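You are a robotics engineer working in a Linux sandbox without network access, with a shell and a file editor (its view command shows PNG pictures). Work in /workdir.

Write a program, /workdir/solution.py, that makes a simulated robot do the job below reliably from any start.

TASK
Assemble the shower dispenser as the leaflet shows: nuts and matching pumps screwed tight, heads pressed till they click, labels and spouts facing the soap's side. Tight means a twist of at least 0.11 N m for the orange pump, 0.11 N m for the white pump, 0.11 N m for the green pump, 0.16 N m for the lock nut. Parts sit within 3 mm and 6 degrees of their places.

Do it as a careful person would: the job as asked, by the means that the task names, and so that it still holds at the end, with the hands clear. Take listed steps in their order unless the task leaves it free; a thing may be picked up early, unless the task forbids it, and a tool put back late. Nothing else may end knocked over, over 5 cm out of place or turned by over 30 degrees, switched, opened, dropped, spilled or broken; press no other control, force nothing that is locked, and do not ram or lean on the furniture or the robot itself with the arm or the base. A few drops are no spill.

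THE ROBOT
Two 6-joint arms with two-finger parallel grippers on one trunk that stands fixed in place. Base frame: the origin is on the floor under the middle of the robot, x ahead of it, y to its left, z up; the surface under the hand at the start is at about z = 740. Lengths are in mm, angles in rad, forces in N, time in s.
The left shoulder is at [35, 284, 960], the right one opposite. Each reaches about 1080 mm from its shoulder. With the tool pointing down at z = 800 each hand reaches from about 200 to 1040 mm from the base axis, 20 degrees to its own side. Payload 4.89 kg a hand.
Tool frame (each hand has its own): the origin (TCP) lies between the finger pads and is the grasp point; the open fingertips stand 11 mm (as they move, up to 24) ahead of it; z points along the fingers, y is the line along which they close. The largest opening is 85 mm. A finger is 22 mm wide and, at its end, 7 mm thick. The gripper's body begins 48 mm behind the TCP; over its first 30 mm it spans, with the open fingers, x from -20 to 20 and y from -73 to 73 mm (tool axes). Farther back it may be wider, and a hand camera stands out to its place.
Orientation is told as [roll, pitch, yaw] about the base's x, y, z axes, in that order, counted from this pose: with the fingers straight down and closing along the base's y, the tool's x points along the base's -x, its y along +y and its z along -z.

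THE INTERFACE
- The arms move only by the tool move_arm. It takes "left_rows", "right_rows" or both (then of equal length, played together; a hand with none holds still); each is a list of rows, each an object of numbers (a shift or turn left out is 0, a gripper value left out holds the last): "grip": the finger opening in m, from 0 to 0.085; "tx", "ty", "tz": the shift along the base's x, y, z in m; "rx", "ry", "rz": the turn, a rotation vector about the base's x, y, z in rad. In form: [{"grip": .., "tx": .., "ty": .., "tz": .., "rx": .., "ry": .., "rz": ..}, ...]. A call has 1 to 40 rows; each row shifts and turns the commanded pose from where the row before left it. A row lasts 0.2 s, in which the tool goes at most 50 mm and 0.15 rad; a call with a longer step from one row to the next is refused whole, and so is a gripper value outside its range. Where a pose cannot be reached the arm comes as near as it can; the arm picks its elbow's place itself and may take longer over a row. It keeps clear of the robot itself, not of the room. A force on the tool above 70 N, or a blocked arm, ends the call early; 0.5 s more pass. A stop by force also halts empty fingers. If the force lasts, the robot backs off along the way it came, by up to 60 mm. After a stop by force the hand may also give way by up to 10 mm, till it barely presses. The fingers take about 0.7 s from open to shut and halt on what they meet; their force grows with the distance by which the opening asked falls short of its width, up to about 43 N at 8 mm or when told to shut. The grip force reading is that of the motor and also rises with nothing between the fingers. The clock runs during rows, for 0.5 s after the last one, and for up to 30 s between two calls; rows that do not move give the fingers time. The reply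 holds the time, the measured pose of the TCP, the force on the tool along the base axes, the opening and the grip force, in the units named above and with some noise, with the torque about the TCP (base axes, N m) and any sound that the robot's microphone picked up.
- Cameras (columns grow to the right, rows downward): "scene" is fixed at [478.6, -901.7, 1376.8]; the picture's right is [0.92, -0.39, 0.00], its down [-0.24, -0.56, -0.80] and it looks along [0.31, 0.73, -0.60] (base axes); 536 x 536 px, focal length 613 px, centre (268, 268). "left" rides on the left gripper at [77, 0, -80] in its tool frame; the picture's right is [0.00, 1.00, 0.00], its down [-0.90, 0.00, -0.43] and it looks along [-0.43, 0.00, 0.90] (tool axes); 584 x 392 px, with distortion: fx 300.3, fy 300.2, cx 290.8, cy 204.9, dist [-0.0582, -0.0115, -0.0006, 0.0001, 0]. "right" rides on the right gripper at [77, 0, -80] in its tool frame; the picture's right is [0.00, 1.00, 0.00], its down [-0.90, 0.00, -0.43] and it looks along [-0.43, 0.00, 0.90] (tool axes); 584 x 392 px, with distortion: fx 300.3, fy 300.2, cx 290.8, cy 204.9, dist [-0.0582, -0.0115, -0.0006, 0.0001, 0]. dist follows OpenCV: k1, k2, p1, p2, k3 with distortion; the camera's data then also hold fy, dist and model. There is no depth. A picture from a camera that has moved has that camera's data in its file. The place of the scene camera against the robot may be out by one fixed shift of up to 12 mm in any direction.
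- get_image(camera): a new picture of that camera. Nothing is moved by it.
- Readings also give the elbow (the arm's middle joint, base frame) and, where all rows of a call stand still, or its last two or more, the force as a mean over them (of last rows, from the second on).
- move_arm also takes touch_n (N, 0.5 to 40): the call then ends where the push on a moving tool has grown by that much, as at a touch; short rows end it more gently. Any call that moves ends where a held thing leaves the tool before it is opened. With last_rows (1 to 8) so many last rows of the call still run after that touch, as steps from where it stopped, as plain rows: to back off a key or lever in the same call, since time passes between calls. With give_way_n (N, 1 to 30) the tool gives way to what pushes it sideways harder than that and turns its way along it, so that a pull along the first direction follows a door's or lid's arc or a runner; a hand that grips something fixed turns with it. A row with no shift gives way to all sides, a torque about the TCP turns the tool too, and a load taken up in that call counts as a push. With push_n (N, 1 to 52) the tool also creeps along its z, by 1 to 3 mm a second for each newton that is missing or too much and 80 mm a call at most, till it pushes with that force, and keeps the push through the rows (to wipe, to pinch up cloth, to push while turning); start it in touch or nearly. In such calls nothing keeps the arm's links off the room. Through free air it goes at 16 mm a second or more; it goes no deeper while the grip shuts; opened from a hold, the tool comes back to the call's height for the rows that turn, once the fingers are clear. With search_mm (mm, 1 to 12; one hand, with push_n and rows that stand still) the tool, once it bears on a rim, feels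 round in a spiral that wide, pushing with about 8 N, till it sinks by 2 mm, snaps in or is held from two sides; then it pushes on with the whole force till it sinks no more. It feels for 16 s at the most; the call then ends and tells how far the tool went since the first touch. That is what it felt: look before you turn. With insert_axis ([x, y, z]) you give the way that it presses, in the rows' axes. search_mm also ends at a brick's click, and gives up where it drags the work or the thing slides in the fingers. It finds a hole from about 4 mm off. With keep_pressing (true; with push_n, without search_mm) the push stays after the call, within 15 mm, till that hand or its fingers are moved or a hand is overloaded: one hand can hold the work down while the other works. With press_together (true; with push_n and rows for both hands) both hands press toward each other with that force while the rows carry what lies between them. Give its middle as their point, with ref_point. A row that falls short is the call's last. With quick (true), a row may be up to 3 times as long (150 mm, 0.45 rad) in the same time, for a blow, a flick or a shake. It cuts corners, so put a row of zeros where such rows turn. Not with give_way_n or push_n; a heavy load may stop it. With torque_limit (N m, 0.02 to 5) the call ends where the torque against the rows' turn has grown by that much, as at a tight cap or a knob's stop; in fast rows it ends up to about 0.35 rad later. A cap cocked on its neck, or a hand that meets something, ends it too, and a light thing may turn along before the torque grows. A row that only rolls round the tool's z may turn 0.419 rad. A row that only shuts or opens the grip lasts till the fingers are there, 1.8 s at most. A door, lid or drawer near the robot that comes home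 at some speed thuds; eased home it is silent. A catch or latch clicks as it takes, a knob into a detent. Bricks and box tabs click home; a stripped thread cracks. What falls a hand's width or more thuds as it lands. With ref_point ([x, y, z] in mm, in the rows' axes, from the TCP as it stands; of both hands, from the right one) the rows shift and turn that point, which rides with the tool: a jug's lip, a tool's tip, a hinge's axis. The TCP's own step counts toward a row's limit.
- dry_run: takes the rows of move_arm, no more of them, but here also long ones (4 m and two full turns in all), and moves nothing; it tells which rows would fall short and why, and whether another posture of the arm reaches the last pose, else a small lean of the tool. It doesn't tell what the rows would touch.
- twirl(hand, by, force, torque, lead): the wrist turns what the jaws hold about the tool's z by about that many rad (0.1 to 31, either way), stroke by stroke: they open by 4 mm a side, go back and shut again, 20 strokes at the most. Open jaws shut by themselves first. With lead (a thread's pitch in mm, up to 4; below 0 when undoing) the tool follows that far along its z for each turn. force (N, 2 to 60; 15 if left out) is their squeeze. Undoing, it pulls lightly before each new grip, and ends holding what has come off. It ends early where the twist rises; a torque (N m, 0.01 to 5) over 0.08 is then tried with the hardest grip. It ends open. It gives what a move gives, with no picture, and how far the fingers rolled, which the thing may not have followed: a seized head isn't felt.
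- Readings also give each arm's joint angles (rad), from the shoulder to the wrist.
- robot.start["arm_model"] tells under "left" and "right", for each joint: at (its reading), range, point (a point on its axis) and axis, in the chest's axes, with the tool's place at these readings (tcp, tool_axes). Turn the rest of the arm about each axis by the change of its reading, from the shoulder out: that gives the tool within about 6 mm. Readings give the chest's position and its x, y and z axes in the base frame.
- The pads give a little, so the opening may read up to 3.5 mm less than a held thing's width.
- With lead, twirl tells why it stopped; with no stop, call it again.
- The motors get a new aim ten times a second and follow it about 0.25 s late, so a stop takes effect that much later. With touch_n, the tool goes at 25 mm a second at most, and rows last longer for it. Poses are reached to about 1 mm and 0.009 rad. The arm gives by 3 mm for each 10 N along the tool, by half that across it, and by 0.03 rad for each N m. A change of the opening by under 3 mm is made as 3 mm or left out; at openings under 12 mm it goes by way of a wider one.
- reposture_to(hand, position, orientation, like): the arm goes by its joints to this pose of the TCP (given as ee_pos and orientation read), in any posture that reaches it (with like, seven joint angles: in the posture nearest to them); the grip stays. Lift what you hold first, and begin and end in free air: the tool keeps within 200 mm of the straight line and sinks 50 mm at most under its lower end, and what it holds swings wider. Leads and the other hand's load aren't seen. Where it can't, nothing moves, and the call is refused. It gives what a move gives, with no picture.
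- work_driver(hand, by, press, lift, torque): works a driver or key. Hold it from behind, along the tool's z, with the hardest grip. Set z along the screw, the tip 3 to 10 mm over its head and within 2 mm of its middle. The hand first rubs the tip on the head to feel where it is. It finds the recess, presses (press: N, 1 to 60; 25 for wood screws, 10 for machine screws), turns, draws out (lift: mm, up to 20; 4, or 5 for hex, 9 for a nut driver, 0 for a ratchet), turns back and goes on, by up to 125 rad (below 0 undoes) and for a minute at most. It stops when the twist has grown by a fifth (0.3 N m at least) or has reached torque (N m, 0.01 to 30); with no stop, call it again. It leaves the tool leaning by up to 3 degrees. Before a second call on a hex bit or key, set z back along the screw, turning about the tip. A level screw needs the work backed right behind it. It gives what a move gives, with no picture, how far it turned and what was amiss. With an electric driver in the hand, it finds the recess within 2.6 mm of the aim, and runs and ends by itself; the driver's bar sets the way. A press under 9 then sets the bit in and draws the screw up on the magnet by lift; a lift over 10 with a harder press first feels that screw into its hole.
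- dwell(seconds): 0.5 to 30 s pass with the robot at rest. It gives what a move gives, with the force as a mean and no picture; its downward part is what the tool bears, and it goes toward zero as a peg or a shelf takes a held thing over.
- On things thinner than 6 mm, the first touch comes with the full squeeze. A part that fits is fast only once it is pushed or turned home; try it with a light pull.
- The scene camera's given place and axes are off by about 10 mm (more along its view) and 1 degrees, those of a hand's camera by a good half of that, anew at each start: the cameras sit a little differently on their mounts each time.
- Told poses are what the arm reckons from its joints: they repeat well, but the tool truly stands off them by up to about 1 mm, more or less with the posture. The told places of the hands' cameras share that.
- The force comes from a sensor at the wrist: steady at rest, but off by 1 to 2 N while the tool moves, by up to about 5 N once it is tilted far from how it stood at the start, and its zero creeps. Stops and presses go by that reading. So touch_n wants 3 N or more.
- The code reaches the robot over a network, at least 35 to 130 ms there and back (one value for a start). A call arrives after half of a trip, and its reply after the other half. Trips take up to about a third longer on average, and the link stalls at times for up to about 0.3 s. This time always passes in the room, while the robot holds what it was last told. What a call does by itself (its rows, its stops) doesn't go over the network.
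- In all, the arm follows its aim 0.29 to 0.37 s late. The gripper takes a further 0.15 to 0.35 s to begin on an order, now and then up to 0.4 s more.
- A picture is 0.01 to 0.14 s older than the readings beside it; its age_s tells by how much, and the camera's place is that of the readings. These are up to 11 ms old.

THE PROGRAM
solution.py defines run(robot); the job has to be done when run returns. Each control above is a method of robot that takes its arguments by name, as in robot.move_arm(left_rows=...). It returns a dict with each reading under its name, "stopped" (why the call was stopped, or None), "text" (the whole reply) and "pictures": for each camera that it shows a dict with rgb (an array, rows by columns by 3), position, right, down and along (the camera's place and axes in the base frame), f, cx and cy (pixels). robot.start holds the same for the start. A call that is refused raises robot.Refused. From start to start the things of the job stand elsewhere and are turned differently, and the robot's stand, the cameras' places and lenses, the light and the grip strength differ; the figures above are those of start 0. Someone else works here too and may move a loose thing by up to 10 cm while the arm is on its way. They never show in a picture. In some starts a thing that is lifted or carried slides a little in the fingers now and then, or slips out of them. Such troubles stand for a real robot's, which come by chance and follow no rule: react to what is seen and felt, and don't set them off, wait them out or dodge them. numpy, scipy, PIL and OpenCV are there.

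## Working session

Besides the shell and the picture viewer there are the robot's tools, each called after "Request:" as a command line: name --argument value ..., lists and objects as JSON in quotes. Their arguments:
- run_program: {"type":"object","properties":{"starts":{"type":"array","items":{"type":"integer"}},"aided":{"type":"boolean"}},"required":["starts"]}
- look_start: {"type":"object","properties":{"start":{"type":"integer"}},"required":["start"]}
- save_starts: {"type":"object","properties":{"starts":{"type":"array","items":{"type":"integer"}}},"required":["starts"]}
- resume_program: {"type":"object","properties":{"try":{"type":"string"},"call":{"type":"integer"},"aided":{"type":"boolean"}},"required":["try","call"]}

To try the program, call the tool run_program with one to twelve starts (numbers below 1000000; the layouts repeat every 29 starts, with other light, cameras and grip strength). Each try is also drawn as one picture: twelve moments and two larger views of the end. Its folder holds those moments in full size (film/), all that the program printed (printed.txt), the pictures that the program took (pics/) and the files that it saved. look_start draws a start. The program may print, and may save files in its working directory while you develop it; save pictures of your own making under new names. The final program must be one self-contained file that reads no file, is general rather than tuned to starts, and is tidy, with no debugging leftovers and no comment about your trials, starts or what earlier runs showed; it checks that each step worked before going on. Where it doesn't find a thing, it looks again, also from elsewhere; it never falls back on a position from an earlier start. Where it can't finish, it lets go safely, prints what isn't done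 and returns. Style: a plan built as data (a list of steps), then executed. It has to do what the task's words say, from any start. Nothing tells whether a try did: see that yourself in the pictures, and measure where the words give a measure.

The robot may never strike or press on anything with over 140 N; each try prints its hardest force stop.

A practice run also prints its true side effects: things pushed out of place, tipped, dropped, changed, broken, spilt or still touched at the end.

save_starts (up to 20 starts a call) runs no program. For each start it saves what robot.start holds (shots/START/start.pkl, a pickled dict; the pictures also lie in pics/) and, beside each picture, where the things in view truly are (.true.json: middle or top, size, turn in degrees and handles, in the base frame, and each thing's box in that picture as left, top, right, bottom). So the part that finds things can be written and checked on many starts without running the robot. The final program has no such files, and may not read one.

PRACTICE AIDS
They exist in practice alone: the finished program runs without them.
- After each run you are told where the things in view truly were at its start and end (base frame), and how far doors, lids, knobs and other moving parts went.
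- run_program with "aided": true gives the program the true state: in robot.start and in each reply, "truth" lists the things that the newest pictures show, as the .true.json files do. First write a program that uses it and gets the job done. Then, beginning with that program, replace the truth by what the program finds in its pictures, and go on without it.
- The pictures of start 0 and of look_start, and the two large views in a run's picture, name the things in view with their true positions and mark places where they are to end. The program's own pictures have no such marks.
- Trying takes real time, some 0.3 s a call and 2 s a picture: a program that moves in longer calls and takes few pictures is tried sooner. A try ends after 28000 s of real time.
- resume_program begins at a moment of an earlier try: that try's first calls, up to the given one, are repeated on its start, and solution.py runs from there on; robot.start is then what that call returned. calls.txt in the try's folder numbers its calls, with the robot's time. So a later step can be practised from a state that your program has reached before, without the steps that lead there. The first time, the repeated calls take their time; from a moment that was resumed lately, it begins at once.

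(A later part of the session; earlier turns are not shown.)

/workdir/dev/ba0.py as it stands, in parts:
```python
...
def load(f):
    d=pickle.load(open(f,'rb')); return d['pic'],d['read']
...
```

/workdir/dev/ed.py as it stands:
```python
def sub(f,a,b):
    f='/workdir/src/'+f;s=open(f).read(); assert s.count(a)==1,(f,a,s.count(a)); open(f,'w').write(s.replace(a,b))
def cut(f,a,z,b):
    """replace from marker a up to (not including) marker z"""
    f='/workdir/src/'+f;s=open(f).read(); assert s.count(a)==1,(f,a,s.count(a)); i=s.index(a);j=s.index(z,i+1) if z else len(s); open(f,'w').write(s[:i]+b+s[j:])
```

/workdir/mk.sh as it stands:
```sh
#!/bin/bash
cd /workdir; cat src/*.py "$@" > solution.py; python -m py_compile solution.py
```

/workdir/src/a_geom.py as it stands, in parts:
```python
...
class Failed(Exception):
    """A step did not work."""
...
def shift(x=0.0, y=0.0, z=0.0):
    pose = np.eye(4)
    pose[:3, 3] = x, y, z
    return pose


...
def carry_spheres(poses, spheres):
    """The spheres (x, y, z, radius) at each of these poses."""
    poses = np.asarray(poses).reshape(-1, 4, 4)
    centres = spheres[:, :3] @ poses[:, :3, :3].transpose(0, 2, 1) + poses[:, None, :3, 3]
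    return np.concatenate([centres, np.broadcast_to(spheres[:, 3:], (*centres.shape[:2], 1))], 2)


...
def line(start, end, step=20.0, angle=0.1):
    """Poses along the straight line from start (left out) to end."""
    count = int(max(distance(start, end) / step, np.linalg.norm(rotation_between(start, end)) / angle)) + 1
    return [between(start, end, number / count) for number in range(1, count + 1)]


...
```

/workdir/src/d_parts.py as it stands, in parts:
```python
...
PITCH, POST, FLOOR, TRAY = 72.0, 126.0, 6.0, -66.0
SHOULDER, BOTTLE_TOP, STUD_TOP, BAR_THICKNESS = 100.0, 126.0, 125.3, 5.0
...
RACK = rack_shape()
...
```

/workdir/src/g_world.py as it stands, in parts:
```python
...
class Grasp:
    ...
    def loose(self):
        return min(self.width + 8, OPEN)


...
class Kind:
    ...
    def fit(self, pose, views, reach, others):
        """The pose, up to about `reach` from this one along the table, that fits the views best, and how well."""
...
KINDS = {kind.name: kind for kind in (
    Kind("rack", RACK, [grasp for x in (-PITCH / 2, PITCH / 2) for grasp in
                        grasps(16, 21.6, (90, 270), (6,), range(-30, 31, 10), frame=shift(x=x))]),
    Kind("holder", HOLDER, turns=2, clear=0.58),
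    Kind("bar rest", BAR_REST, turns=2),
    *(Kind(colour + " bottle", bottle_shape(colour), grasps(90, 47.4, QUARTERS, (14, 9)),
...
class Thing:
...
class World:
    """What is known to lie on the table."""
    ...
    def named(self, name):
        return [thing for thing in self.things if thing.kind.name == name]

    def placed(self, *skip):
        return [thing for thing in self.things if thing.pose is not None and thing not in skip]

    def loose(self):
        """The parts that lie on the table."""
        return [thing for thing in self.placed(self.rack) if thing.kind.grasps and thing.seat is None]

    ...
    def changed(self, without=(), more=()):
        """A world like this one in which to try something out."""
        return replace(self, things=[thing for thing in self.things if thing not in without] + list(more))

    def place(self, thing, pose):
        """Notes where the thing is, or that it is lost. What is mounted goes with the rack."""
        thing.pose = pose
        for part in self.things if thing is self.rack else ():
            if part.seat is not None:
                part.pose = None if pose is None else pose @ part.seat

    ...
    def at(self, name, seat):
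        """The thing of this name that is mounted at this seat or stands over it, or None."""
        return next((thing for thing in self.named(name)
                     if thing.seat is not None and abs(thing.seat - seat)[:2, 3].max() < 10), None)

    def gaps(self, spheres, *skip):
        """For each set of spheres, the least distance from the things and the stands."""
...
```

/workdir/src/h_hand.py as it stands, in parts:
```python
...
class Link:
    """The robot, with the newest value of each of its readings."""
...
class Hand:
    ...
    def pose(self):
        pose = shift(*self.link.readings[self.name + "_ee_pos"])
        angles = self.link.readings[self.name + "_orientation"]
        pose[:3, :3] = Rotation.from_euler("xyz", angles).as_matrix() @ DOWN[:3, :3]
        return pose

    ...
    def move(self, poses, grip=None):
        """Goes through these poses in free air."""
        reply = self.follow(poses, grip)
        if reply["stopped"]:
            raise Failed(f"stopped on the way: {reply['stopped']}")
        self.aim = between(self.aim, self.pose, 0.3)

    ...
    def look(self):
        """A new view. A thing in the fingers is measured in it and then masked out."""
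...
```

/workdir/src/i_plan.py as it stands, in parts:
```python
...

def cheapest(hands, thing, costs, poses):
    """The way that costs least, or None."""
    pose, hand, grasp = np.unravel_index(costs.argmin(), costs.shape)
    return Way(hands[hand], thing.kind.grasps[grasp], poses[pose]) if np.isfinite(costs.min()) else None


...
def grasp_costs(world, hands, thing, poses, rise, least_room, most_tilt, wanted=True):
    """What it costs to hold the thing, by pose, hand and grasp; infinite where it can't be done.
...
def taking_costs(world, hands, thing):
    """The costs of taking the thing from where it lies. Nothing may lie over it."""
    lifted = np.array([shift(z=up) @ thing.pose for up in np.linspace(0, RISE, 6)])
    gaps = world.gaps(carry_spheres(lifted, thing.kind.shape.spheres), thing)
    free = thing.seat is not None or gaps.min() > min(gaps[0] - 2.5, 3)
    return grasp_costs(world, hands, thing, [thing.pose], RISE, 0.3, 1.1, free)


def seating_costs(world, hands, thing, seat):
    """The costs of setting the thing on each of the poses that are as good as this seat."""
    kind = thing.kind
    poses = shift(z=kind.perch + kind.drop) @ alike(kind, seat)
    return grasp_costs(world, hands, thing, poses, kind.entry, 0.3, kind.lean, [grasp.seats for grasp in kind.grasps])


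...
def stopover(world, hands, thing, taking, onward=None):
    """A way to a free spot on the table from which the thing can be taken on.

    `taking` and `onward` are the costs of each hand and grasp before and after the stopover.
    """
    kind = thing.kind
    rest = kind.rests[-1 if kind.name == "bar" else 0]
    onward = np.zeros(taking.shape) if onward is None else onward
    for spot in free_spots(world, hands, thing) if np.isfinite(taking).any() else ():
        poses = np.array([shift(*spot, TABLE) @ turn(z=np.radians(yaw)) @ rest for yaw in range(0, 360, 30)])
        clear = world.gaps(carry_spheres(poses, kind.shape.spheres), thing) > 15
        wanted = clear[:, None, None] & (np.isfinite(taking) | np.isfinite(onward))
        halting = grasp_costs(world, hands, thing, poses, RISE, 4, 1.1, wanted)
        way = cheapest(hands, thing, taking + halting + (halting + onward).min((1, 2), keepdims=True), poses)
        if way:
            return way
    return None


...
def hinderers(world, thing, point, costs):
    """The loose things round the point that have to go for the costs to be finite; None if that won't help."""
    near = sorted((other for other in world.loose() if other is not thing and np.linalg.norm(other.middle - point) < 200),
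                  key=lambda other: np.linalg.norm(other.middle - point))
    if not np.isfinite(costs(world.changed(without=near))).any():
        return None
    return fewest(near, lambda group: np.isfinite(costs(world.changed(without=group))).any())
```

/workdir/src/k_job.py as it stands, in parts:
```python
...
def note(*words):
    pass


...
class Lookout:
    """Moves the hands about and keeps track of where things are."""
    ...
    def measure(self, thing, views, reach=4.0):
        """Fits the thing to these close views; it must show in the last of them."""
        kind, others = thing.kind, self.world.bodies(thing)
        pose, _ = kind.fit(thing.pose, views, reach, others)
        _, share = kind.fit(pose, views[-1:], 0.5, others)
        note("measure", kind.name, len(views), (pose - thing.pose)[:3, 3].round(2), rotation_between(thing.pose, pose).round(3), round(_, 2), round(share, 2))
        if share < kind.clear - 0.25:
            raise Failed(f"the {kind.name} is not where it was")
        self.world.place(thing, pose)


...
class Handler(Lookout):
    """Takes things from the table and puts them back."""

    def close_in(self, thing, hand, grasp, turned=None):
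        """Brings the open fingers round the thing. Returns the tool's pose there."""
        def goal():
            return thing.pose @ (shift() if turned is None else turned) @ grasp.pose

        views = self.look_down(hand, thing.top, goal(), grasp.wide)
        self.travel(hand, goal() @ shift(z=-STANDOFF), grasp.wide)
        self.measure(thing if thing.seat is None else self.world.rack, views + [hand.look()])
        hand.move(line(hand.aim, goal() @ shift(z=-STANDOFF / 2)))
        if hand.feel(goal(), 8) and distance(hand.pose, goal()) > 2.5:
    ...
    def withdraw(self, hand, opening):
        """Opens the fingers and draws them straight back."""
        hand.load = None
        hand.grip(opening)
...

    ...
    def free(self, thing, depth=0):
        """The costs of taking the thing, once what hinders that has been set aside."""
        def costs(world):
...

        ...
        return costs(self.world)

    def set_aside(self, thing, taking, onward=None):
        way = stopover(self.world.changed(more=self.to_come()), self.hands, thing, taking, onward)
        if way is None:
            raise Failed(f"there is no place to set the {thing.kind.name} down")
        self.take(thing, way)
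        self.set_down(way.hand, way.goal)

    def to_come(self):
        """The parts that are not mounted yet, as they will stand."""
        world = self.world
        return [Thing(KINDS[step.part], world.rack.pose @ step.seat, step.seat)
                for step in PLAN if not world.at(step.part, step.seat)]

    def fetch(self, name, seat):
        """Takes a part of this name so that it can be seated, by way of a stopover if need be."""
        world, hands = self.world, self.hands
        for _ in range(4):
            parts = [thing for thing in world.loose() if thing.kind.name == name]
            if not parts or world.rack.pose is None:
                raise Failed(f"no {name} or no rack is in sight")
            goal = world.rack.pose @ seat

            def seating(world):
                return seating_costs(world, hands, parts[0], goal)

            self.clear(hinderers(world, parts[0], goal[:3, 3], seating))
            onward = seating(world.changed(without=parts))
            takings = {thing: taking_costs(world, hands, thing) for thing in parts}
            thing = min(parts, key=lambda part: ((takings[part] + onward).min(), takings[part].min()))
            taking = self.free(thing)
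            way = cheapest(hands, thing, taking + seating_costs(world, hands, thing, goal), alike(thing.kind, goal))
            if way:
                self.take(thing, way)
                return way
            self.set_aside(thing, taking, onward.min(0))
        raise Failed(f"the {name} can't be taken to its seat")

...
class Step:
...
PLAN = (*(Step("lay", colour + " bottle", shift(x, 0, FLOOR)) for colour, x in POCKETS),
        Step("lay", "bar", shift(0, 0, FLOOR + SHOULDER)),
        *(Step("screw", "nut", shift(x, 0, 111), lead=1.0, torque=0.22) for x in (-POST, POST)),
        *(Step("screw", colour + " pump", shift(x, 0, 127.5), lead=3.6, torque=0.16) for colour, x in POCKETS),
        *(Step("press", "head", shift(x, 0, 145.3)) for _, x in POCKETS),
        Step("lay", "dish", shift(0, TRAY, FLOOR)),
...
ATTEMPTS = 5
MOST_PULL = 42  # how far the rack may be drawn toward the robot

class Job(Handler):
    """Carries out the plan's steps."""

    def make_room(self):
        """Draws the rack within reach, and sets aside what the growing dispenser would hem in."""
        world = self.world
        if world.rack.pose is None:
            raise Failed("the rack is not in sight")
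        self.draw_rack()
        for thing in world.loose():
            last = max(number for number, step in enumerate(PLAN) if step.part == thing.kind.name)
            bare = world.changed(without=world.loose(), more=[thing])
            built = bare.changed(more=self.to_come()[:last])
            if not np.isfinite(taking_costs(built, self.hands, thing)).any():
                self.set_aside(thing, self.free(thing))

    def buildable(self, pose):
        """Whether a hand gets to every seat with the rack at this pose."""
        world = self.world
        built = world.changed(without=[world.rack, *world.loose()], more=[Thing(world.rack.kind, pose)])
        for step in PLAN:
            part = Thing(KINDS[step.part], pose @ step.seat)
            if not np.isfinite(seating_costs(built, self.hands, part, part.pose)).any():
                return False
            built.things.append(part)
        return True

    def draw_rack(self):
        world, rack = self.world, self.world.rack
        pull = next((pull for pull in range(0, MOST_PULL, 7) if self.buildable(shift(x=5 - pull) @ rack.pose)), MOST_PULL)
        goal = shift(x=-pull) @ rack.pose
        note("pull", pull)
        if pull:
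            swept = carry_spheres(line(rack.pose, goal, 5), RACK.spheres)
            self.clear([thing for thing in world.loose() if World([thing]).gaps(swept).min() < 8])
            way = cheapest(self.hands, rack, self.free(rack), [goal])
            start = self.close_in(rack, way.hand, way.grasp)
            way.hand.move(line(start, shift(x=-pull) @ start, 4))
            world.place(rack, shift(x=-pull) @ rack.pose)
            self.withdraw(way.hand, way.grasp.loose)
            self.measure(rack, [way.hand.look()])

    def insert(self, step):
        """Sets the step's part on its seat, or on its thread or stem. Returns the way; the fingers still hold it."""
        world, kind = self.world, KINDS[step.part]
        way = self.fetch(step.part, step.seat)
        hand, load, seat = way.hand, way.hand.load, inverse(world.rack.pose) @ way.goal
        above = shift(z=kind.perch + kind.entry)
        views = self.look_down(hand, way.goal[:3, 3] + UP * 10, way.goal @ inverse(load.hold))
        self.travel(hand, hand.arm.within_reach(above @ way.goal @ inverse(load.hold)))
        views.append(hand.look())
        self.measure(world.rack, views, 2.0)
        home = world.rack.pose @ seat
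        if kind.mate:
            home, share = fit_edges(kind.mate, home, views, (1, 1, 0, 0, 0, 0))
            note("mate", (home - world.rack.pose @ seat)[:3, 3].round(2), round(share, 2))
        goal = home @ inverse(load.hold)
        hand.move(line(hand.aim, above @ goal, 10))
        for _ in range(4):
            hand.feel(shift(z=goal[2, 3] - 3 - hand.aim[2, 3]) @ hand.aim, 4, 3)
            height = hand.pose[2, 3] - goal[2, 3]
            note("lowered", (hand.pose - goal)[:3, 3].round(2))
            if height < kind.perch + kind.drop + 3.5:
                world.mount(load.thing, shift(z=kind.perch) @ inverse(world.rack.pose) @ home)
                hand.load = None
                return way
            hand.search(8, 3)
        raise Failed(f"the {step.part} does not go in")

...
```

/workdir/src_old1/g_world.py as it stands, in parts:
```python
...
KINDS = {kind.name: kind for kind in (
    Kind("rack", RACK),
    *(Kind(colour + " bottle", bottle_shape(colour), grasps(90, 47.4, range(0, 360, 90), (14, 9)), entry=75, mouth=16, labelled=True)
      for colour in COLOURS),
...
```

View /workdir/pics/m.png

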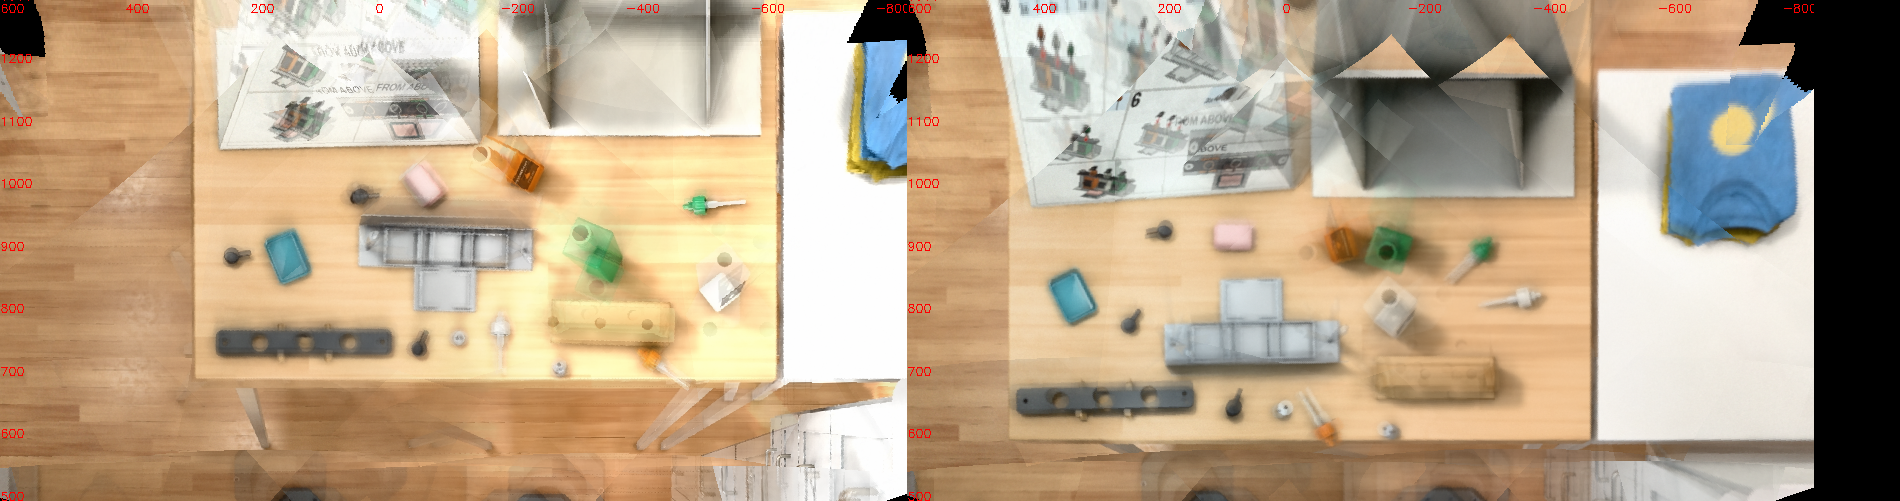

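```bash
cd /workdir; python - <<'EOF'
exec(open('/workdir/dev/ed.py').read())
cut('g_world.py','''    Kind("rack", RACK, [grasp''','''    Kind("holder"''','''    Kind("rack", RACK),
''')
sub('g_world.py','''self.placed(self.rack) if thing.kind.grasps''','''self.placed() if thing.kind.grasps''')
sub('k_job.py','''    """Takes things from the table and puts them back."""
''','''    """Takes things from the table and puts them back."""

    pull = 0  # how far the rack is about to be drawn toward the robot
''')
sub('k_job.py','self.world.changed(more=self.to_come())','self.world.changed(more=self.foreseen(self.pull))')
cut('k_job.py','    def to_come(self):','    def fetch(','''    def foreseen(self, pull):
        """The rack along its way if it is drawn this far, and then the plan's parts as they will stand."""
        rack = self.world.rack
        way = line(rack.pose, shift(x=-pull) @ rack.pose)
        return ([Thing(rack.kind, pose, shift()) for pose in way]
                + [Thing(KINDS[step.part], way[-1] @ step.seat, step.seat) for step in PLAN if step.action != "draw"])

''')
sub('k_job.py','''        Step("lay", "bar", shift(0, 0, FLOOR + SHOULDER)),
''','''        Step("lay", "bar", shift(0, 0, FLOOR + SHOULDER)),
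        Step("draw", "white bottle", shift(0, 0, FLOOR)),
''')
sub('k_job.py','MOST_PULL = 42','MOST_PULL = 98')
cut('k_job.py','    def make_room(self):','    def insert(','''    def make_room(self):
        """Sets aside what lies in the rack's way, and what the growing dispenser would hem in."""
        world, hands = self.world, self.hands
        if world.rack.pose is None:
            raise Failed("the rack is not in sight")
        foreseen = self.foreseen(self.pull)
        for thing in world.loose():
            last = max(number for number, part in enumerate(foreseen) if part.kind is thing.kind)
            bare = world.changed(without=world.loose(), more=[thing])
            swept = self.pull and World(foreseen).gaps(carry_spheres(thing.pose, thing.kind.shape.spheres))[0] < 6
            hemmed = not possible(taking_costs(bare.changed(more=foreseen[:last]), hands, thing))
            if swept or hemmed and possible(taking_costs(bare, hands, thing)):
                self.set_aside(thing, self.free(thing))

    def buildable(self, pull):
        """Whether a hand gets to every open seat if the rack is drawn this far."""
        world = self.world
        built = world.changed(without=[thing for thing in world.things if thing.kind.grasps or thing is world.rack])
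        for part in self.foreseen(pull):
            if part.kind.grasps and not world.at(part.kind.name, part.seat):
                if not possible(seating_costs(built, self.hands, part, part.pose)):
                    return False
            built.things.append(part)
        return True

    def draw(self, step):
        """If some seats are out of reach, draws the rack toward the robot by a part that stands in it."""
        world = self.world
        self.pull = next((pull for pull in range(0, MOST_PULL, 7) if self.buildable(pull - 5)), 0)
        note("pull", self.pull)
        if self.pull:
            self.make_room()
            thing = world.at(step.part, step.seat)
            bare = world.changed(without=world.named("bar"))
            way = cheapest(self.hands, thing, grasp_costs(bare, self.hands, thing, [thing.pose], 0, 0.3, 0.6), [thing.pose])
            if way is None:
                raise Failed("the rack can't be drawn nearer")
            start = self.close_in(thing, way.hand, way.grasp)
            way.hand.move(line(start, shift(x=-self.pull) @ start, 4))
            world.place(world.rack, shift(x=2 - self.pull) @ world.rack.pose)
            self.pull = 0
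            self.withdraw(way.hand, way.grasp.loose)
            self.measure(world.rack, [way.hand.look()])
            self.make_room()

''')
import re
f='/workdir/src/i_plan.py';s=open(f).read()
s=s.replace('''def cheapest(hands''','''def possible(costs):
    return bool(np.isfinite(costs).any())


def cheapest(hands''').replace('if np.isfinite(costs.min()) else','if possible(costs) else').replace('np.isfinite(taking).any()','possible(taking)').replace('np.isfinite(costs(world.changed(without=near))).any()','possible(costs(world.changed(without=near)))').replace('np.isfinite(costs(world.changed(without=group))).any()','possible(costs(world.changed(without=group)))')
open(f,'w').write(s)
EOF
export OMP_NUM_THREADS=1 OPENBLAS_NUM_THREADS=1; python dev/dry.py 019_start94 & python dev/dry.py 020_start104; wait
```

```text
17 27s | oB:r wB:r gB:r NOVIEW bar:l PULL28 nut:r nut:l oP:r wP:r gP:r head:l head:l head:l dish:l soap:l
7 30s | oB:r wB:r gB:r bar:r PULL63 head:l nut:l soap:r nut:l nut:l nut:r nut:r oP:r oP:l wP:l wP:r gP:r head:r head:l head:r head:l head:r dish:l soap:r soap:l
```

```bash
cd /workdir; python - <<'EOF'
exec(open('/workdir/dev/ed.py').read())
sub('k_job.py','''            bare = world.changed(without=world.named("bar"))
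            way = cheapest(self.hands, thing, grasp_costs(bare, self''','''            way = cheapest(self.hands, thing, grasp_costs(world, self''')
EOF
cat > dev/log.py <<'EOF'

import pickle,time,os
np.set_printoptions(suppress=True,linewidth=200,precision=2,legacy='1.25')
RESUME=None
_S={'n':0}
def note(*w): print(f"[{_S['n']} {_S['job'].hands[0].link.readings['time_s']:.0f}s]",*w,flush=True)
_call=Link.call
def call(self,control,**a):
    _S['n']+=1
    r=_call(self,control,**a)
    if control not in('move_arm','get_image') or r.get('heard') or (r.get('stopped') and 'touch_n' not in a):
        h=a.get('hand') or [k for k in a if k.endswith('_rows')][0][:-5]
        note(control,{k:v for k,v in a.items() if not k.endswith('_rows')},'->',r[h+'_ee_pos'],r[h+'_orientation'],r[h+'_gripper_width'],{k:r[k] for k in ('heard','fingers rolled','strokes','stopped') if r.get(k)})
    if control=='get_image': self.pic=r['pictures'][a['camera']]
    return r
Link.call=call
_look=Hand.look
def look(self):
    v=_look(self);p=dict(self.link.pic);p['rgb']=cv2.imencode('.png',p['rgb'])[1]
    th=[(t.kind.name,t.pose) for t in _S['job'].world.placed()]+([(self.load.thing.kind.name,self.pose@self.load.hold)] if self.load else [])
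    pickle.dump(dict(pic=p,tool=self.pose,opening=self.opening,mount=self.mount,hand=self.name,things=th),open(f"v{_S['n']:04d}.pkl",'wb'))
    return v
Hand.look=look
_init=Lookout.__init__
def init(self,robot):
    global PLAN_FROM
    _S['job']=self
    if RESUME:
        st=pickle.load(open(RESUME,'rb'));robot.start.setdefault('arm_model',st['model']);_S['n']=st['n']
    _init(self,robot)
    if RESUME:
        self.world=World([Thing(KINDS[n],p,s) for n,p,s in st['things']],st['table'],st['wall'],st['side']);self.tours=st['tours'];_S['skip']=st['done']
        for h,m in zip(self.hands,st['mounts']): h.mount=m
        real=self.survey
        def once(): self.survey=real
        self.survey=once
Lookout.__init__=init
_attempt=Job.attempt
def attempt(self,action,*a):
    _S['done']=_S.get('done',0)+1
    if _S['done']<=_S.get('skip',0): return
    W=self.world
    pickle.dump(dict(things=[(t.kind.name,t.pose,t.seat) for t in W.things],mounts=[h.mount for h in self.hands],wall=W.wall,side=W.side,table=W.table,tours=self.tours,n=_S['n'],done=_S['done']-1,model=self.hands[0].link.readings['arm_model']),open(f"s{_S['n']:04d}.pkl",'wb'))
    note('=====',action.__name__,*a)
    return _attempt(self,action,*a)
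Job.attempt=attempt
_run=run
def run(robot):
    import contextlib,sys
    class T:
        def write(s,x):
            f.write(x);f.flush()
            if x.startswith(('Mishap','Giving','Not ','Done')): out.write(f"[{_S['n']}] {x}\n")
        def flush(s): pass
    out=sys.stdout;f=open('log.txt','w');t0=time.time()
    with contextlib.redirect_stdout(T()): _run(robot)
    print(f"calls {_S['n']}, real {time.time()-t0:.0f}s, cpu {time.process_time():.0f}s")
EOF
./mk.sh dev/log.py; echo ok
```

```text
ok
```

Request:
run_program --starts '[0]'

```text
start 0: the program crashed; ended at 140 s after 55 calls; force stops 0; side effects: none; picture: runs/022_start0/film.png
truly, at the start (base frame, mm): shower rack middle [781.0, -106.0, 803.0], turned -82.0 degrees; shampoo bottle middle [741.0, -596.0, 803.0], turned 176.0 degrees; conditioner bottle middle [841.0, -534.0, 803.0], turned 175.0 degrees; body wash bottle middle [792.0, -391.0, 803.0], turned -164.0 degrees; lock bar middle [662.0, 96.0, 754.0], turned -87.0 degrees; teal soap dish middle [856.0, 133.0, 748.0], turned -107.0 degrees; pink soap middle [766.0, 180.0, 751.0], turned -94.0 degrees; orange pump middle [790.0, -467.0, 754.0], turned 179.0 degrees; pump head middle [776.0, 275.0, 750.0], turned 79.0 degrees; white pump middle [889.0, -370.0, 754.0], turned -144.0 degrees; pump head middle [957.0, 153.0, 750.0], turned -133.0 degrees; green pump middle [639.0, -104.0, 754.0], turned 138.0 degrees; pump head middle [960.0, -83.0, 750.0], turned -150.0 degrees; lock nut middle [641.0, -273.0, 747.0], turned 53.0 degrees; lock nut middle [608.0, 12.0, 747.0], turned 89.0 degrees; pump holder middle [711.0, -403.0, 777.0], turned -90.0 degrees
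truly, at the end (base frame, mm): shower rack middle [781.0, -106.0, 803.0], turned -82.0 degrees; shampoo bottle middle [741.0, -596.0, 803.0], turned 176.0 degrees; conditioner bottle middle [841.0, -534.0, 803.0], turned 175.0 degrees; body wash bottle middle [792.0, -391.0, 803.0], turned -164.0 degrees; lock bar middle [662.0, 96.0, 754.0], turned -87.0 degrees; teal soap dish middle [856.0, 133.0, 748.0], turned -107.0 degrees; pink soap middle [766.0, 180.0, 751.0], turned -94.0 degrees; orange pump middle [790.0, -467.0, 754.0], turned 179.0 degrees; pump head middle [776.0, 275.0, 750.0], turned 79.0 degrees; white pump middle [889.0, -370.0, 754.0], turned -144.0 degrees; pump head middle [957.0, 153.0, 750.0], turned -133.0 degrees; green pump middle [639.0, -104.0, 754.0], turned 138.0 degrees; pump head middle [960.0, -83.0, 750.0], turned -150.0 degrees; lock nut middle [608.0, 12.0, 747.0], turned 89.0 degrees; pump holder middle [711.0, -403.0, 777.0], turned -90.0 degrees; folded yellow t-shirt middle [1011.0, -846.0, 750.0], turned 89.0 degrees
Traceback (most recent call last):
  File "solution.py", line 1779, in run
    with contextlib.redirect_stdout(T()): _run(robot)
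                                          ~~~~^^^^^^^
  File "solution.py", line 1718, in run
    job.attempt(getattr(job, steps[0].action), steps[0])
    ~~~~~~~~~~~^^^^^^^^^^^^^^^^^^^^^^^^^^^^^^^^^^^^^^^^^
  File "solution.py", line 1768, in attempt
    return _attempt(self,action,*a)
  File "solution.py", line 1706, in attempt
    return action(*arguments)
  File "solution.py", line 1660, in lay
    way = self.insert(step)
  File "solution.py", line 1619, in insert
    way = self.fetch(step.part, step.seat)
  File "solution.py", line 1526, in fetch
    self.take(thing, way)
    ~~~~~~~~~^^^^^^^^^^^^
  File "solution.py", line 1458, in take
    off = inverse(self.close_in(thing, hand, grasp)) @ hand.pose
                  ~~~~~~~~~~~~~^^^^^^^^^^^^^^^^^^^^
  File "solution.py", line 1445, in close_in
    self.measure(thing if thing.seat is None else self.world.rack, views + [hand.look()])
    ~~~~~~~~~~~~^^^^^^^^^^^^^^^^^^^^^^^^^^^^^^^^^^^^^^^^^^^^^^^^^^^^^^^^^^^^^^^^^^^^^^^^^
  File "solution.py", line 1425, in measure
    note("measure", kind.name, len(views), (pose - thing.pose)[:3, 3].round(2), rotation_between(thing.pose, pose).round(3), round(_, 2), round(share, 2))
                                                                                                                             ~~~~~^^^^^^
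TypeError: type numpy.ndarray doesn't define __round__ method
```

```bash
cd /workdir; python - <<'EOF'
exec(open('/workdir/dev/ed.py').read())
sub('k_job.py','''        pose, _ = kind.fit(thing.pose, views, reach, others)
        _, share = kind.fit(pose, views[-1:], 0.5, others)
''','''        pose = kind.fit(thing.pose, views, reach, others)[0]
        share = kind.fit(pose, views[-1:], 0.5, others)[1]
''')
sub('k_job.py','round(_, 2), ','')
EOF
grep -v guess runs/022_start0/log.txt; ls runs/022_start0 | grep ^s; sed -i 's#^RESUME=.*#RESUME="/workdir/runs/022_start0/s0051.pkl"#' dev/log.py; ./mk.sh dev/log.py; tail -8 runs/022_start0/calls.txt
```

```text
[50 96s] found rack (array([ 813.3, -101.2,  740. ]), -82)
[50 96s] found bar (array([662.8,  96.2, 751.5]), 93)
[50 96s] found orange bottle (array([ 741.4, -596.1,  740. ]), -4)
[50 96s] label orange bottle [ nan 0.01 1.7  0.  ]
[50 96s] found green bottle (array([ 792.5, -390.8,  740. ]), 16)
[50 96s] label green bottle [0.   0.02 1.24 0.07]
[50 96s] found white bottle (array([ 841.2, -534. ,  740. ]), 86)
[50 96s] label white bottle [0.   1.6  0.01  nan]
[50 96s] found dish (array([856.5, 133.4, 740. ]), 73)
[50 96s] found soap (array([766.7, 179.9, 740. ]), 86)
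[50 96s] found holder (array([ 710.8, -403.2,  740. ]), 91)
[50 96s] found head (array([964. , 147.8, 740. ]), -133)
[50 96s] found head (array([767.5, 277. , 740. ]), 79)
[50 96s] found head (array([964.7, -91. , 740. ]), -150)
[50 96s] found orange pump (array([ 813.1, -466.7,  754.1]), 0)
[50 96s] found green pump (array([ 656.2, -118.5,  754.4]), 137)
[50 96s] found nut (array([ 641.6, -273.5,  740. ]), -1)
[50 96s] found nut (array([608.5,  12.1, 740. ]), 3)
[50 96s] found white pump (array([ 907. , -356.5,  755.2]), 38)
[50 96s] ===== make_room
[50 96s] ===== lay lay the orange bottle at x = -72 mm of the rack
[50 96s] take orange bottle right tilts 0.0 0.0 width 47.4 to [804. -30. 746.]
s0050.pkl
solution.py
48 93.1 s get_image
49 96.2 s move_arm
50 96.3 s get_image
51 132.2 s move_arm
52 137.4 s move_arm
53 137.5 s get_image
54 140.3 s move_arm
55 140.4 s get_image
```

```bash
cd /workdir; cat > dev/res.sh <<'EOF'
#!/bin/bash
# usage: res.sh [run-prefix call]  -> builds a logging solution, resuming from that state if given
cd /workdir
if [ -n "$1" ]; then f=$(ls /workdir/runs/$1*/s$(printf %04d $2).pkl | head -1); sed -i "s#^RESUME=.*#RESUME='$f'#" dev/log.py; echo $f; else sed -i "s#^RESUME=.*#RESUME=None#" dev/log.py; fi
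./mk.sh dev/log.py
EOF
chmod +x dev/res.sh; dev/res.sh 022 50
```

```text
/workdir/runs/022_start0/s0050.pkl
```

Request:
resume_program --try "022_start0" --call 50

```text
start 0: the program ran to its end; ended at 1222 s after 388 calls; force stops 0; side effects: shower pump0 is still touched; picture: runs/023_start0/film.png
truly, at the start (base frame, mm): shower rack middle [781.0, -106.0, 803.0], turned -82.0 degrees; shampoo bottle middle [741.0, -596.0, 803.0], turned 176.0 degrees; conditioner bottle middle [841.0, -534.0, 803.0], turned 175.0 degrees; body wash bottle middle [792.0, -391.0, 803.0], turned -164.0 degrees; lock bar middle [662.0, 96.0, 754.0], turned -87.0 degrees; teal soap dish middle [856.0, 133.0, 748.0], turned -107.0 degrees; pink soap middle [766.0, 180.0, 751.0], turned -94.0 degrees; orange pump middle [790.0, -467.0, 754.0], turned 179.0 degrees; pump head middle [776.0, 275.0, 750.0], turned 79.0 degrees; white pump middle [889.0, -370.0, 754.0], turned -144.0 degrees; pump head middle [957.0, 153.0, 750.0], turned -133.0 degrees; green pump middle [639.0, -104.0, 754.0], turned 138.0 degrees; pump head middle [960.0, -83.0, 750.0], turned -150.0 degrees; lock nut middle [641.0, -273.0, 747.0], turned 53.0 degrees; lock nut middle [608.0, 12.0, 747.0], turned 89.0 degrees; pump holder middle [711.0, -403.0, 777.0], turned -90.0 degrees
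truly, at the end (base frame, mm): shower rack middle [781.0, -106.0, 803.0], turned -82.0 degrees; shampoo bottle middle [803.0, -30.0, 809.0], turned -83.0 degrees; conditioner bottle middle [813.0, -102.0, 809.0], turned -83.0 degrees; body wash bottle middle [823.0, -174.0, 809.0], turned -83.0 degrees; lock bar middle [813.0, -102.0, 849.0], turned -82.0 degrees; teal soap dish middle [856.0, 133.0, 748.0], turned -107.0 degrees; pink soap middle [766.0, 180.0, 751.0], turned -94.0 degrees; orange pump middle [408.0, -560.0, 1101.0], turned -135.0 degrees; pump head middle [776.0, 275.0, 750.0], turned 79.0 degrees; white pump middle [889.0, -370.0, 754.0], turned -144.0 degrees; pump head middle [957.0, 153.0, 750.0], turned -133.0 degrees; green pump middle [639.0, -104.0, 754.0], turned 138.0 degrees; pump head middle [960.0, -83.0, 750.0], turned -150.0 degrees; lock nut middle [796.0, 23.0, 858.0], turned 76.0 degrees; lock nut middle [829.0, -226.0, 858.0], turned 47.0 degrees
[173] Mishap: the rack is not where it was.
[239] Mishap: the rack is not where it was.
[305] Mishap: the rack is not where it was.
[371] Mishap: the rack is not where it was.
[437] Mishap: the rack is not where it was.
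[437] Giving up: too many mishaps. Not done:
calls 438, real 1321s, cpu 33s
```

```bash
cd /workdir; grep -v "guess\|verify" runs/023_start0/log.txt | cut -c1-260 | head -130
```

```text
[50 96s] ===== lay lay the orange bottle at x = -72 mm of the rack
[50 96s] take orange bottle right tilts 0.0 0.0 width 47.4 to [804. -30. 746.]
[55 111s] measure orange bottle 2 [-0.38  0.13  0.  ] [0.   0.   0.01] 0.93
[57 115s] feel None [-0.18 -0.48  0.36] [ 0.3 -0.8  0. ]
[58 116s] gripped orange bottle 45.9 [ 1.2 -0.8  0.6] [ 0.15 -0.49 -0.46]
[59 116s]   seen orange bottle [-0.51 -0.08  1.54] [ 0.    0.01 -0.  ] 0.86
[61 125s]   seen orange bottle [-0.11  0.05  0.52] [-0. -0.  0.] 0.92
[61 125s] measure rack 1 [-0.36 -0.09  0.  ] [ 0.  0. -0.] 0.93
[63 132s] feel stopped in row 26 (right hand): the force on the tool change [0.08 0.49 3.3 ] [ 0.7 -0.3 -1.2]
[63 132s] lowered [0.24 0.49 0.3 ]
[68 141s] measure rack 2 [ 0.33 -0.1   0.  ] [0. 0. 0.] 0.89
[68 141s] inspect lay the orange bottle at x = -72 mm of the rack 2 [0.5  0.29 0.37] [ 0. -0. -0.] 0.86
[68 141s] label [1.48 0.09  nan  nan]
[68 141s] ===== lay lay the white bottle at x = 0 mm of the rack
[68 141s] take white bottle right tilts 0.0 0.0 width 47.4 to [ 813. -101.  746.]
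[72 150s] measure white bottle 2 [ 0.05 -0.14  0.  ] [ 0.  0. -0.] 0.81
[74 154s] feel None [ 0.31 -0.14  0.46] [ 1.  -1.1  0. ]
[75 155s] gripped white bottle 46.5 [ 1.2 -1.1  0.1] [-0.42 -0.11 -0.36]
[76 155s]   seen white bottle [-0.08  0.13  0.5 ] [-0.    0.01  0.  ] 0.88
[78 164s]   seen white bottle [ 0.18 -0.35  0.88] [ 0.  0. -0.] 0.88
[78 164s] measure rack 1 [ 0.08 -0.08  0.  ] [ 0.  0. -0.] 0.96
[80 171s] feel stopped in row 26 (right hand): the force on the tool change [-0.11 -0.02  3.3 ] [ 0.   0.1 -1.7]
[80 171s] lowered [-0.02  0.1   0.3 ]
[85 180s] measure rack 2 [0.02 0.13 0.  ] [0. 0. 0.] 0.86
[85 180s] inspect lay the white bottle at x = 0 mm of the rack 2 [0.76 0.66 0.86] [0.   0.   0.01] 0.83
[85 180s] label [1.84 0.14  nan  nan]
[85 180s] ===== lay lay the green bottle at x = 72 mm of the rack
[85 180s] take green bottle right tilts 0.0 0.0 width 47.4 to [ 823. -173.  746.]
[89 187s] measure green bottle 2 [ 0.   -0.14  0.  ] [ 0.  0. -0.] 0.93
[91 191s] feel None [-0.05 -0.05  0.56] [ 0.1 -0.2  0.3]
[92 192s] gripped green bottle 45.9 [0.3 0.  1.1] [ 0.13  0.09 -0.86]
[93 192s]   seen green bottle [-0.79 -0.25  1.75] [ 0.    0.01 -0.  ] 0.88
[95 200s]   seen green bottle [0.46 0.08 0.01] [ 0.  0. -0.] 0.82
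[95 200s] measure rack 1 [-0.05  0.    0.  ] [ 0.  0. -0.] 0.89
[97 208s] feel stopped in row 26 (right hand): the force on the tool change [ 0.08 -0.04  3.  ] [-0.2 -0.7 -1.8]
[97 208s] lowered [ 0.25 -0.1   0.  ]
[102 216s] measure rack 2 [0.16 0.07 0.  ] [0. 0. 0.] 0.82
[102 216s] inspect lay the green bottle at x = 72 mm of the rack 2 [0.54 0.63 0.33] [ 0.    0.   -0.01] 0.88
[102 216s] label [1.   0.12  nan  nan]
[102 216s] ===== lay lay the bar at x = 0 mm of the rack
[102 216s] take bar right tilts 0.0 0.0 width 39.6 to [ 814. -101.  846.]
[106 224s] measure bar 2 [-0.15  0.09  0.  ] [0. 0. 0.] 0.93
[108 228s] feel None [ 0.05  0.39 -0.59] [ 0.4 -0.6  0.1]
[109 229s] gripped bar 40.0 [ 0.1 -1.2  0.8] [-0.29 -0.07  0.59]
[110 229s]   seen bar [ 0.02  0.03 -0.03] [-0.    0.01 -0.  ] 0.88
[112 234s]   seen bar [ 0.1  -0.16  0.12] [ 0.  0. -0.] 0.86
[114 238s]   seen bar [-0.21 -0.21  0.1 ] [ 0.  0. -0.] 0.94
[114 238s] measure rack 2 [-0.11 -0.06  0.  ] [ 0.  0. -0.] 0.92
[116 243s] feel stopped in row 15 (right hand): the force on the tool change [ 0.21 -0.01  2.8 ] [ 0.4 -0.4  0.7]
[116 243s] lowered [ 0.34 -0.02 -0.2 ]
[121 252s] measure rack 2 [0.08 0.1  0.  ] [0. 0. 0.] 0.84
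[121 252s] inspect lay the bar at x = 0 mm of the rack 2 [0.38 0.39 0.27] [ 0.   -0.02 -3.14] 0.92
[121 252s] ===== draw draw the white bottle at x = 0 mm of the rack
[121 252s] pull 0
[121 252s] ===== screw screw the nut at x = -126 mm of the rack
[121 252s] take nut right tilts 0.0 0.0 width 23.5 to [797.  24. 851.]
[125 261s] measure nut 2 [-0.16  0.02  0.  ] [ 0.    0.   -0.03] 1.0
[127 265s] feel None [-0.31  0.11 -0.16] [ 0.  -0.4  0.6]
[128 266s] gripped nut 23.5 [ 0.2 -0.1  0.9] [ 0.21  0.1  -0.94]
[129 266s]   seen nut [-0.07 -0.07  0.14] [-0.    0.02  0.  ] 0.98
[131 273s]   seen nut [-0.02 -0.01 -0.32] [ 0.   -0.03  0.  ] 1.0
[131 273s] measure rack 1 [-0.28  0.17  0.  ] [0. 0. 0.] 0.82
[131 273s] mate [ 0.05 -0.34  0.  ] 0.79
[133 277s] feel stopped in row 11 (right hand): the force on the tool change [-0.27  0.01  9.2 ] [ 0.  -0.6  0.7]
[133 277s] lowered [-0.31 -0.11  6.2 ]
[134 341s] twirl {'hand': 'right', 'by': 31.0, 'force': 15, 'torque': 0.22, 'lead': 1.0} -> [795.8, 22.5, 881.1] [-0.016, 0.002, -2.314] 35.3 {'fingers rolled': 18.675, 'strokes': 7}
[134 341s] twirled 3.44
[135 404s] twirl {'hand': 'right', 'by': 23.618449966364093, 'force': 15, 'torque': 0.22, 'lead': 1.0} -> [796.2, 23.4, 879.2] [-0.002, 0.012, -2.318] 34.4 {'fingers rolled': 15.708, 'strokes': 6}
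[135 404s] twirled 1.54
[136 438s] twirl {'hand': 'right', 'by': 11.68039788272302, 'force': 15, 'torque': 0.22, 'lead': 1.0} -> [795.2, 23.5, 879.3] [0.008, -0.007, 0.163] 34.4 {'fingers rolled': 3.508, 'strokes': 4, 'stopped': 'the twist at the wrist rose to the torque asked for'}
[136 438s] twirled 1.64
[141 445s] measure rack 2 [ 0.11 -0.17  0.  ] [0. 0. 0.] 0.84
[141 445s] inspect screw the nut at x = -126 mm of the rack 2 [ 0.17 -0.8   0.61] [ 0.   -0.    2.09] 0.96
[141 445s] ===== screw screw the nut at x = 126 mm of the rack
[141 445s] take nut right tilts 0.0 0.0 width 23.5 to [ 830. -226.  851.]
[145 452s] measure nut 2 [0.1  0.04 0.  ] [ 0.  0. -0.] 0.65
[147 456s] feel None [-0.25 -0.23  0.24] [-0.3 -0.1  0.1]
[148 457s] gripped nut 22.4 [-0.5 -0.1  0.4] [ 0.36 -0.21 -0.24]
[149 457s]   seen nut [0.09 0.04 0.15] [ 0.   -0.01  0.  ] 1.0
[151 463s]   seen nut [ 0.   -0.04  0.26] [-0.    0.03 -0.  ] 0.98
[153 467s]   seen nut [-0.04 -0.    0.2 ] [-0.    0.03 -0.  ] 0.95
[153 467s] measure rack 2 [0.16 0.01 0.  ] [0. 0. 0.] 0.85
[153 467s] mate [-0.76  0.03  0.  ] 0.95
[155 471s] feel stopped in row 11 (right hand): the force on the tool change [ 0.11 -0.12  9.2 ] [ 0.6 -0.6 -0.1]
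[155 471s] lowered [ 0.29 -0.13  6.2 ]
[156 536s] twirl {'hand': 'right', 'by': 31.0, 'force': 15, 'torque': 0.22, 'lead': 1.0} -> [829.2, -226.7, 881.3] [-0.001, 0.003, -2.478] 34.4 {'fingers rolled': 18.151, 'strokes': 7}
[156 536s] twirled 3.64
[157 597s] twirl {'hand': 'right', 'by': 24.87508702779958, 'force': 15, 'torque': 0.22, 'lead': 1.0} -> [828.3, -226.7, 880.1] [0.009, -0.003, -2.48] 34.4 {'fingers rolled': 15.708, 'strokes': 6}
[157 597s] twirled 2.44
[158 633s] twirl {'hand': 'right', 'by': 17.335264659184503, 'force': 15, 'torque': 0.22, 'lead': 1.0} -> [828.4, -226.4, 879.6] [-0.007, -0.009, 0.449] 34.4 {'fingers rolled': 4.189, 'strokes': 4, 'stopped': 'the twist at the wrist rose to the torque asked fo
[158 633s] twirled 1.94
[163 640s] measure rack 2 [-0.35  0.02  0.  ] [ 0.  0. -0.] 0.84
[163 640s] inspect screw the nut at x = 126 mm of the rack 2 [ 0.17 -0.89  0.97] [ 0.   -0.    1.05] 0.92
[163 640s] ===== screw screw the orange pump at x = -72 mm of the rack
[163 640s] take orange pump right tilts 0.26 1.31 width 28.4 to [804. -30. 868.]
[167 648s] measure orange pump 2 [-0.01 -0.02 -0.27] [ 0.  0. -0.] 0.87
[169 652s] feel None [ 0.08 -0.48 -0.18] [ 0.3 -0.6 -0.5]
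[170 654s] gripped orange pump 28.8 [ 0.4 -0.5 -0.2] [-0.1  -0.17  0.06]
[171 654s]   seen orange pump [-1.74  0.1   1.83] [-0.   -0.04  0.  ] 0.85
[173 662s]   seen orange pump [ 2.27  0.05 -1.89] [ 0.   -0.   -0.01] 0.74
[173 662s] measure rack 1 [0. 0. 0.] [0. 0. 0.] 0.0
Mishap: the rack is not where it was.
[175 671s]   seen orange pump [-0.23 -0.23 -0.23] [-0.    0.02  0.  ] 0.79
[177 675s] feel stopped in row 8 (right hand): the force on the tool changed [0.52 0.29 5.61] [-0.1 -0.3  0.7]
[228 769s] take orange pump right tilts 0.27 1.31 width 28.4 to [803. -30. 868.]
[233 787s] measure orange pump 2 [ 0.02 -0.21 -0.9 ] [ 0.  0. -0.] 0.82
[235 791s] feel None [-0.67 -0.53  0.47] [ 0.3 -0.2 -0.1]
[236 792s] gripped orange pump 28.0 [ 0.5 -0.5 -0.2] [ 0.69 -0.44 -0.4 ]
[237 792s]   seen orange pump [-0.45  0.15  0.5 ] [-0.   -0.05  0.  ] 0.72
[239 800s]   seen orange pump [ 0.59 -0.11 -0.68] [ 0.   -0.01 -0.01] 0.8
[239 800s] measure rack 1 [0. 0. 0.] [0. 0. 0.] 0.0
Mishap: the rack is not where it was.
[241 809s]   seen orange pump [ 1.46  0.06 -1.18] [ 0.    0.02 -0.  ] 0.77
[243 813s] feel stopped in row 8 (right hand): the force on the tool changed [-0.13  0.05  4.46] [-0.3  0.2  0.3]
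[294 906s] take orange pump right tilts 0.27 1.31 width 28.4 to [803. -30. 868.]
[299 925s] measure orange pump 2 [ 0.13 -0.22 -0.7 ] [-0. -0. -0.] 0.83
[301 929s] feel None [ 0.03 -0.01 -0.09] [ 0.  -0.6 -0.1]
[302 930s] gripped orange pump 28.0 [-0.1 -0.1  0.6] [-0.   -0.01 -0.11]
[303 930s]   seen orange pump [-0.62  0.13  0.35] [ 0.   -0.04  0.  ] 0.74
[305 938s]   seen orange pump [ 0.55 -0.12 -0.36] [ 0.   -0.02 -0.01] 0.81
[305 938s] measure rack 1 [0. 0. 0.] [0. 0. 0.] 0.0
Mishap: the rack is not where it was.
[307 947s]   seen orange pump [ 1.51 -0.01 -1.44] [ 0.    0.02 -0.  ] 0.87
[309 951s] feel stopped in row 8 (right hand): the force on the tool changed [-0.14  0.22  5.21] [0.9 0.2 1. ]
[360 1044s] take orange pump right tilts 0.27 1.31 width 28.4 to [803. -30. 868.]
[365 1063s] measure orange pump 2 [ 0.   -0.21 -0.38] [-0. -0. -0.] 0.87
[367 1067s] feel None [0.24 0.18 0.22] [-0.1  0.3 -0.3]
[368 1068s] gripped orange pump 28.0 [-0.2  0.2 -0.2] [-0.07  0.08 -0.24]
[369 1068s]   seen orange pump [-0.91  0.06  0.89] [-0.   -0.04  0.  ] 0.73
[371 1077s]   seen orange pump [ 1.22  0.03 -1.28] [ 0.   -0.01 -0.01] 0.76
```

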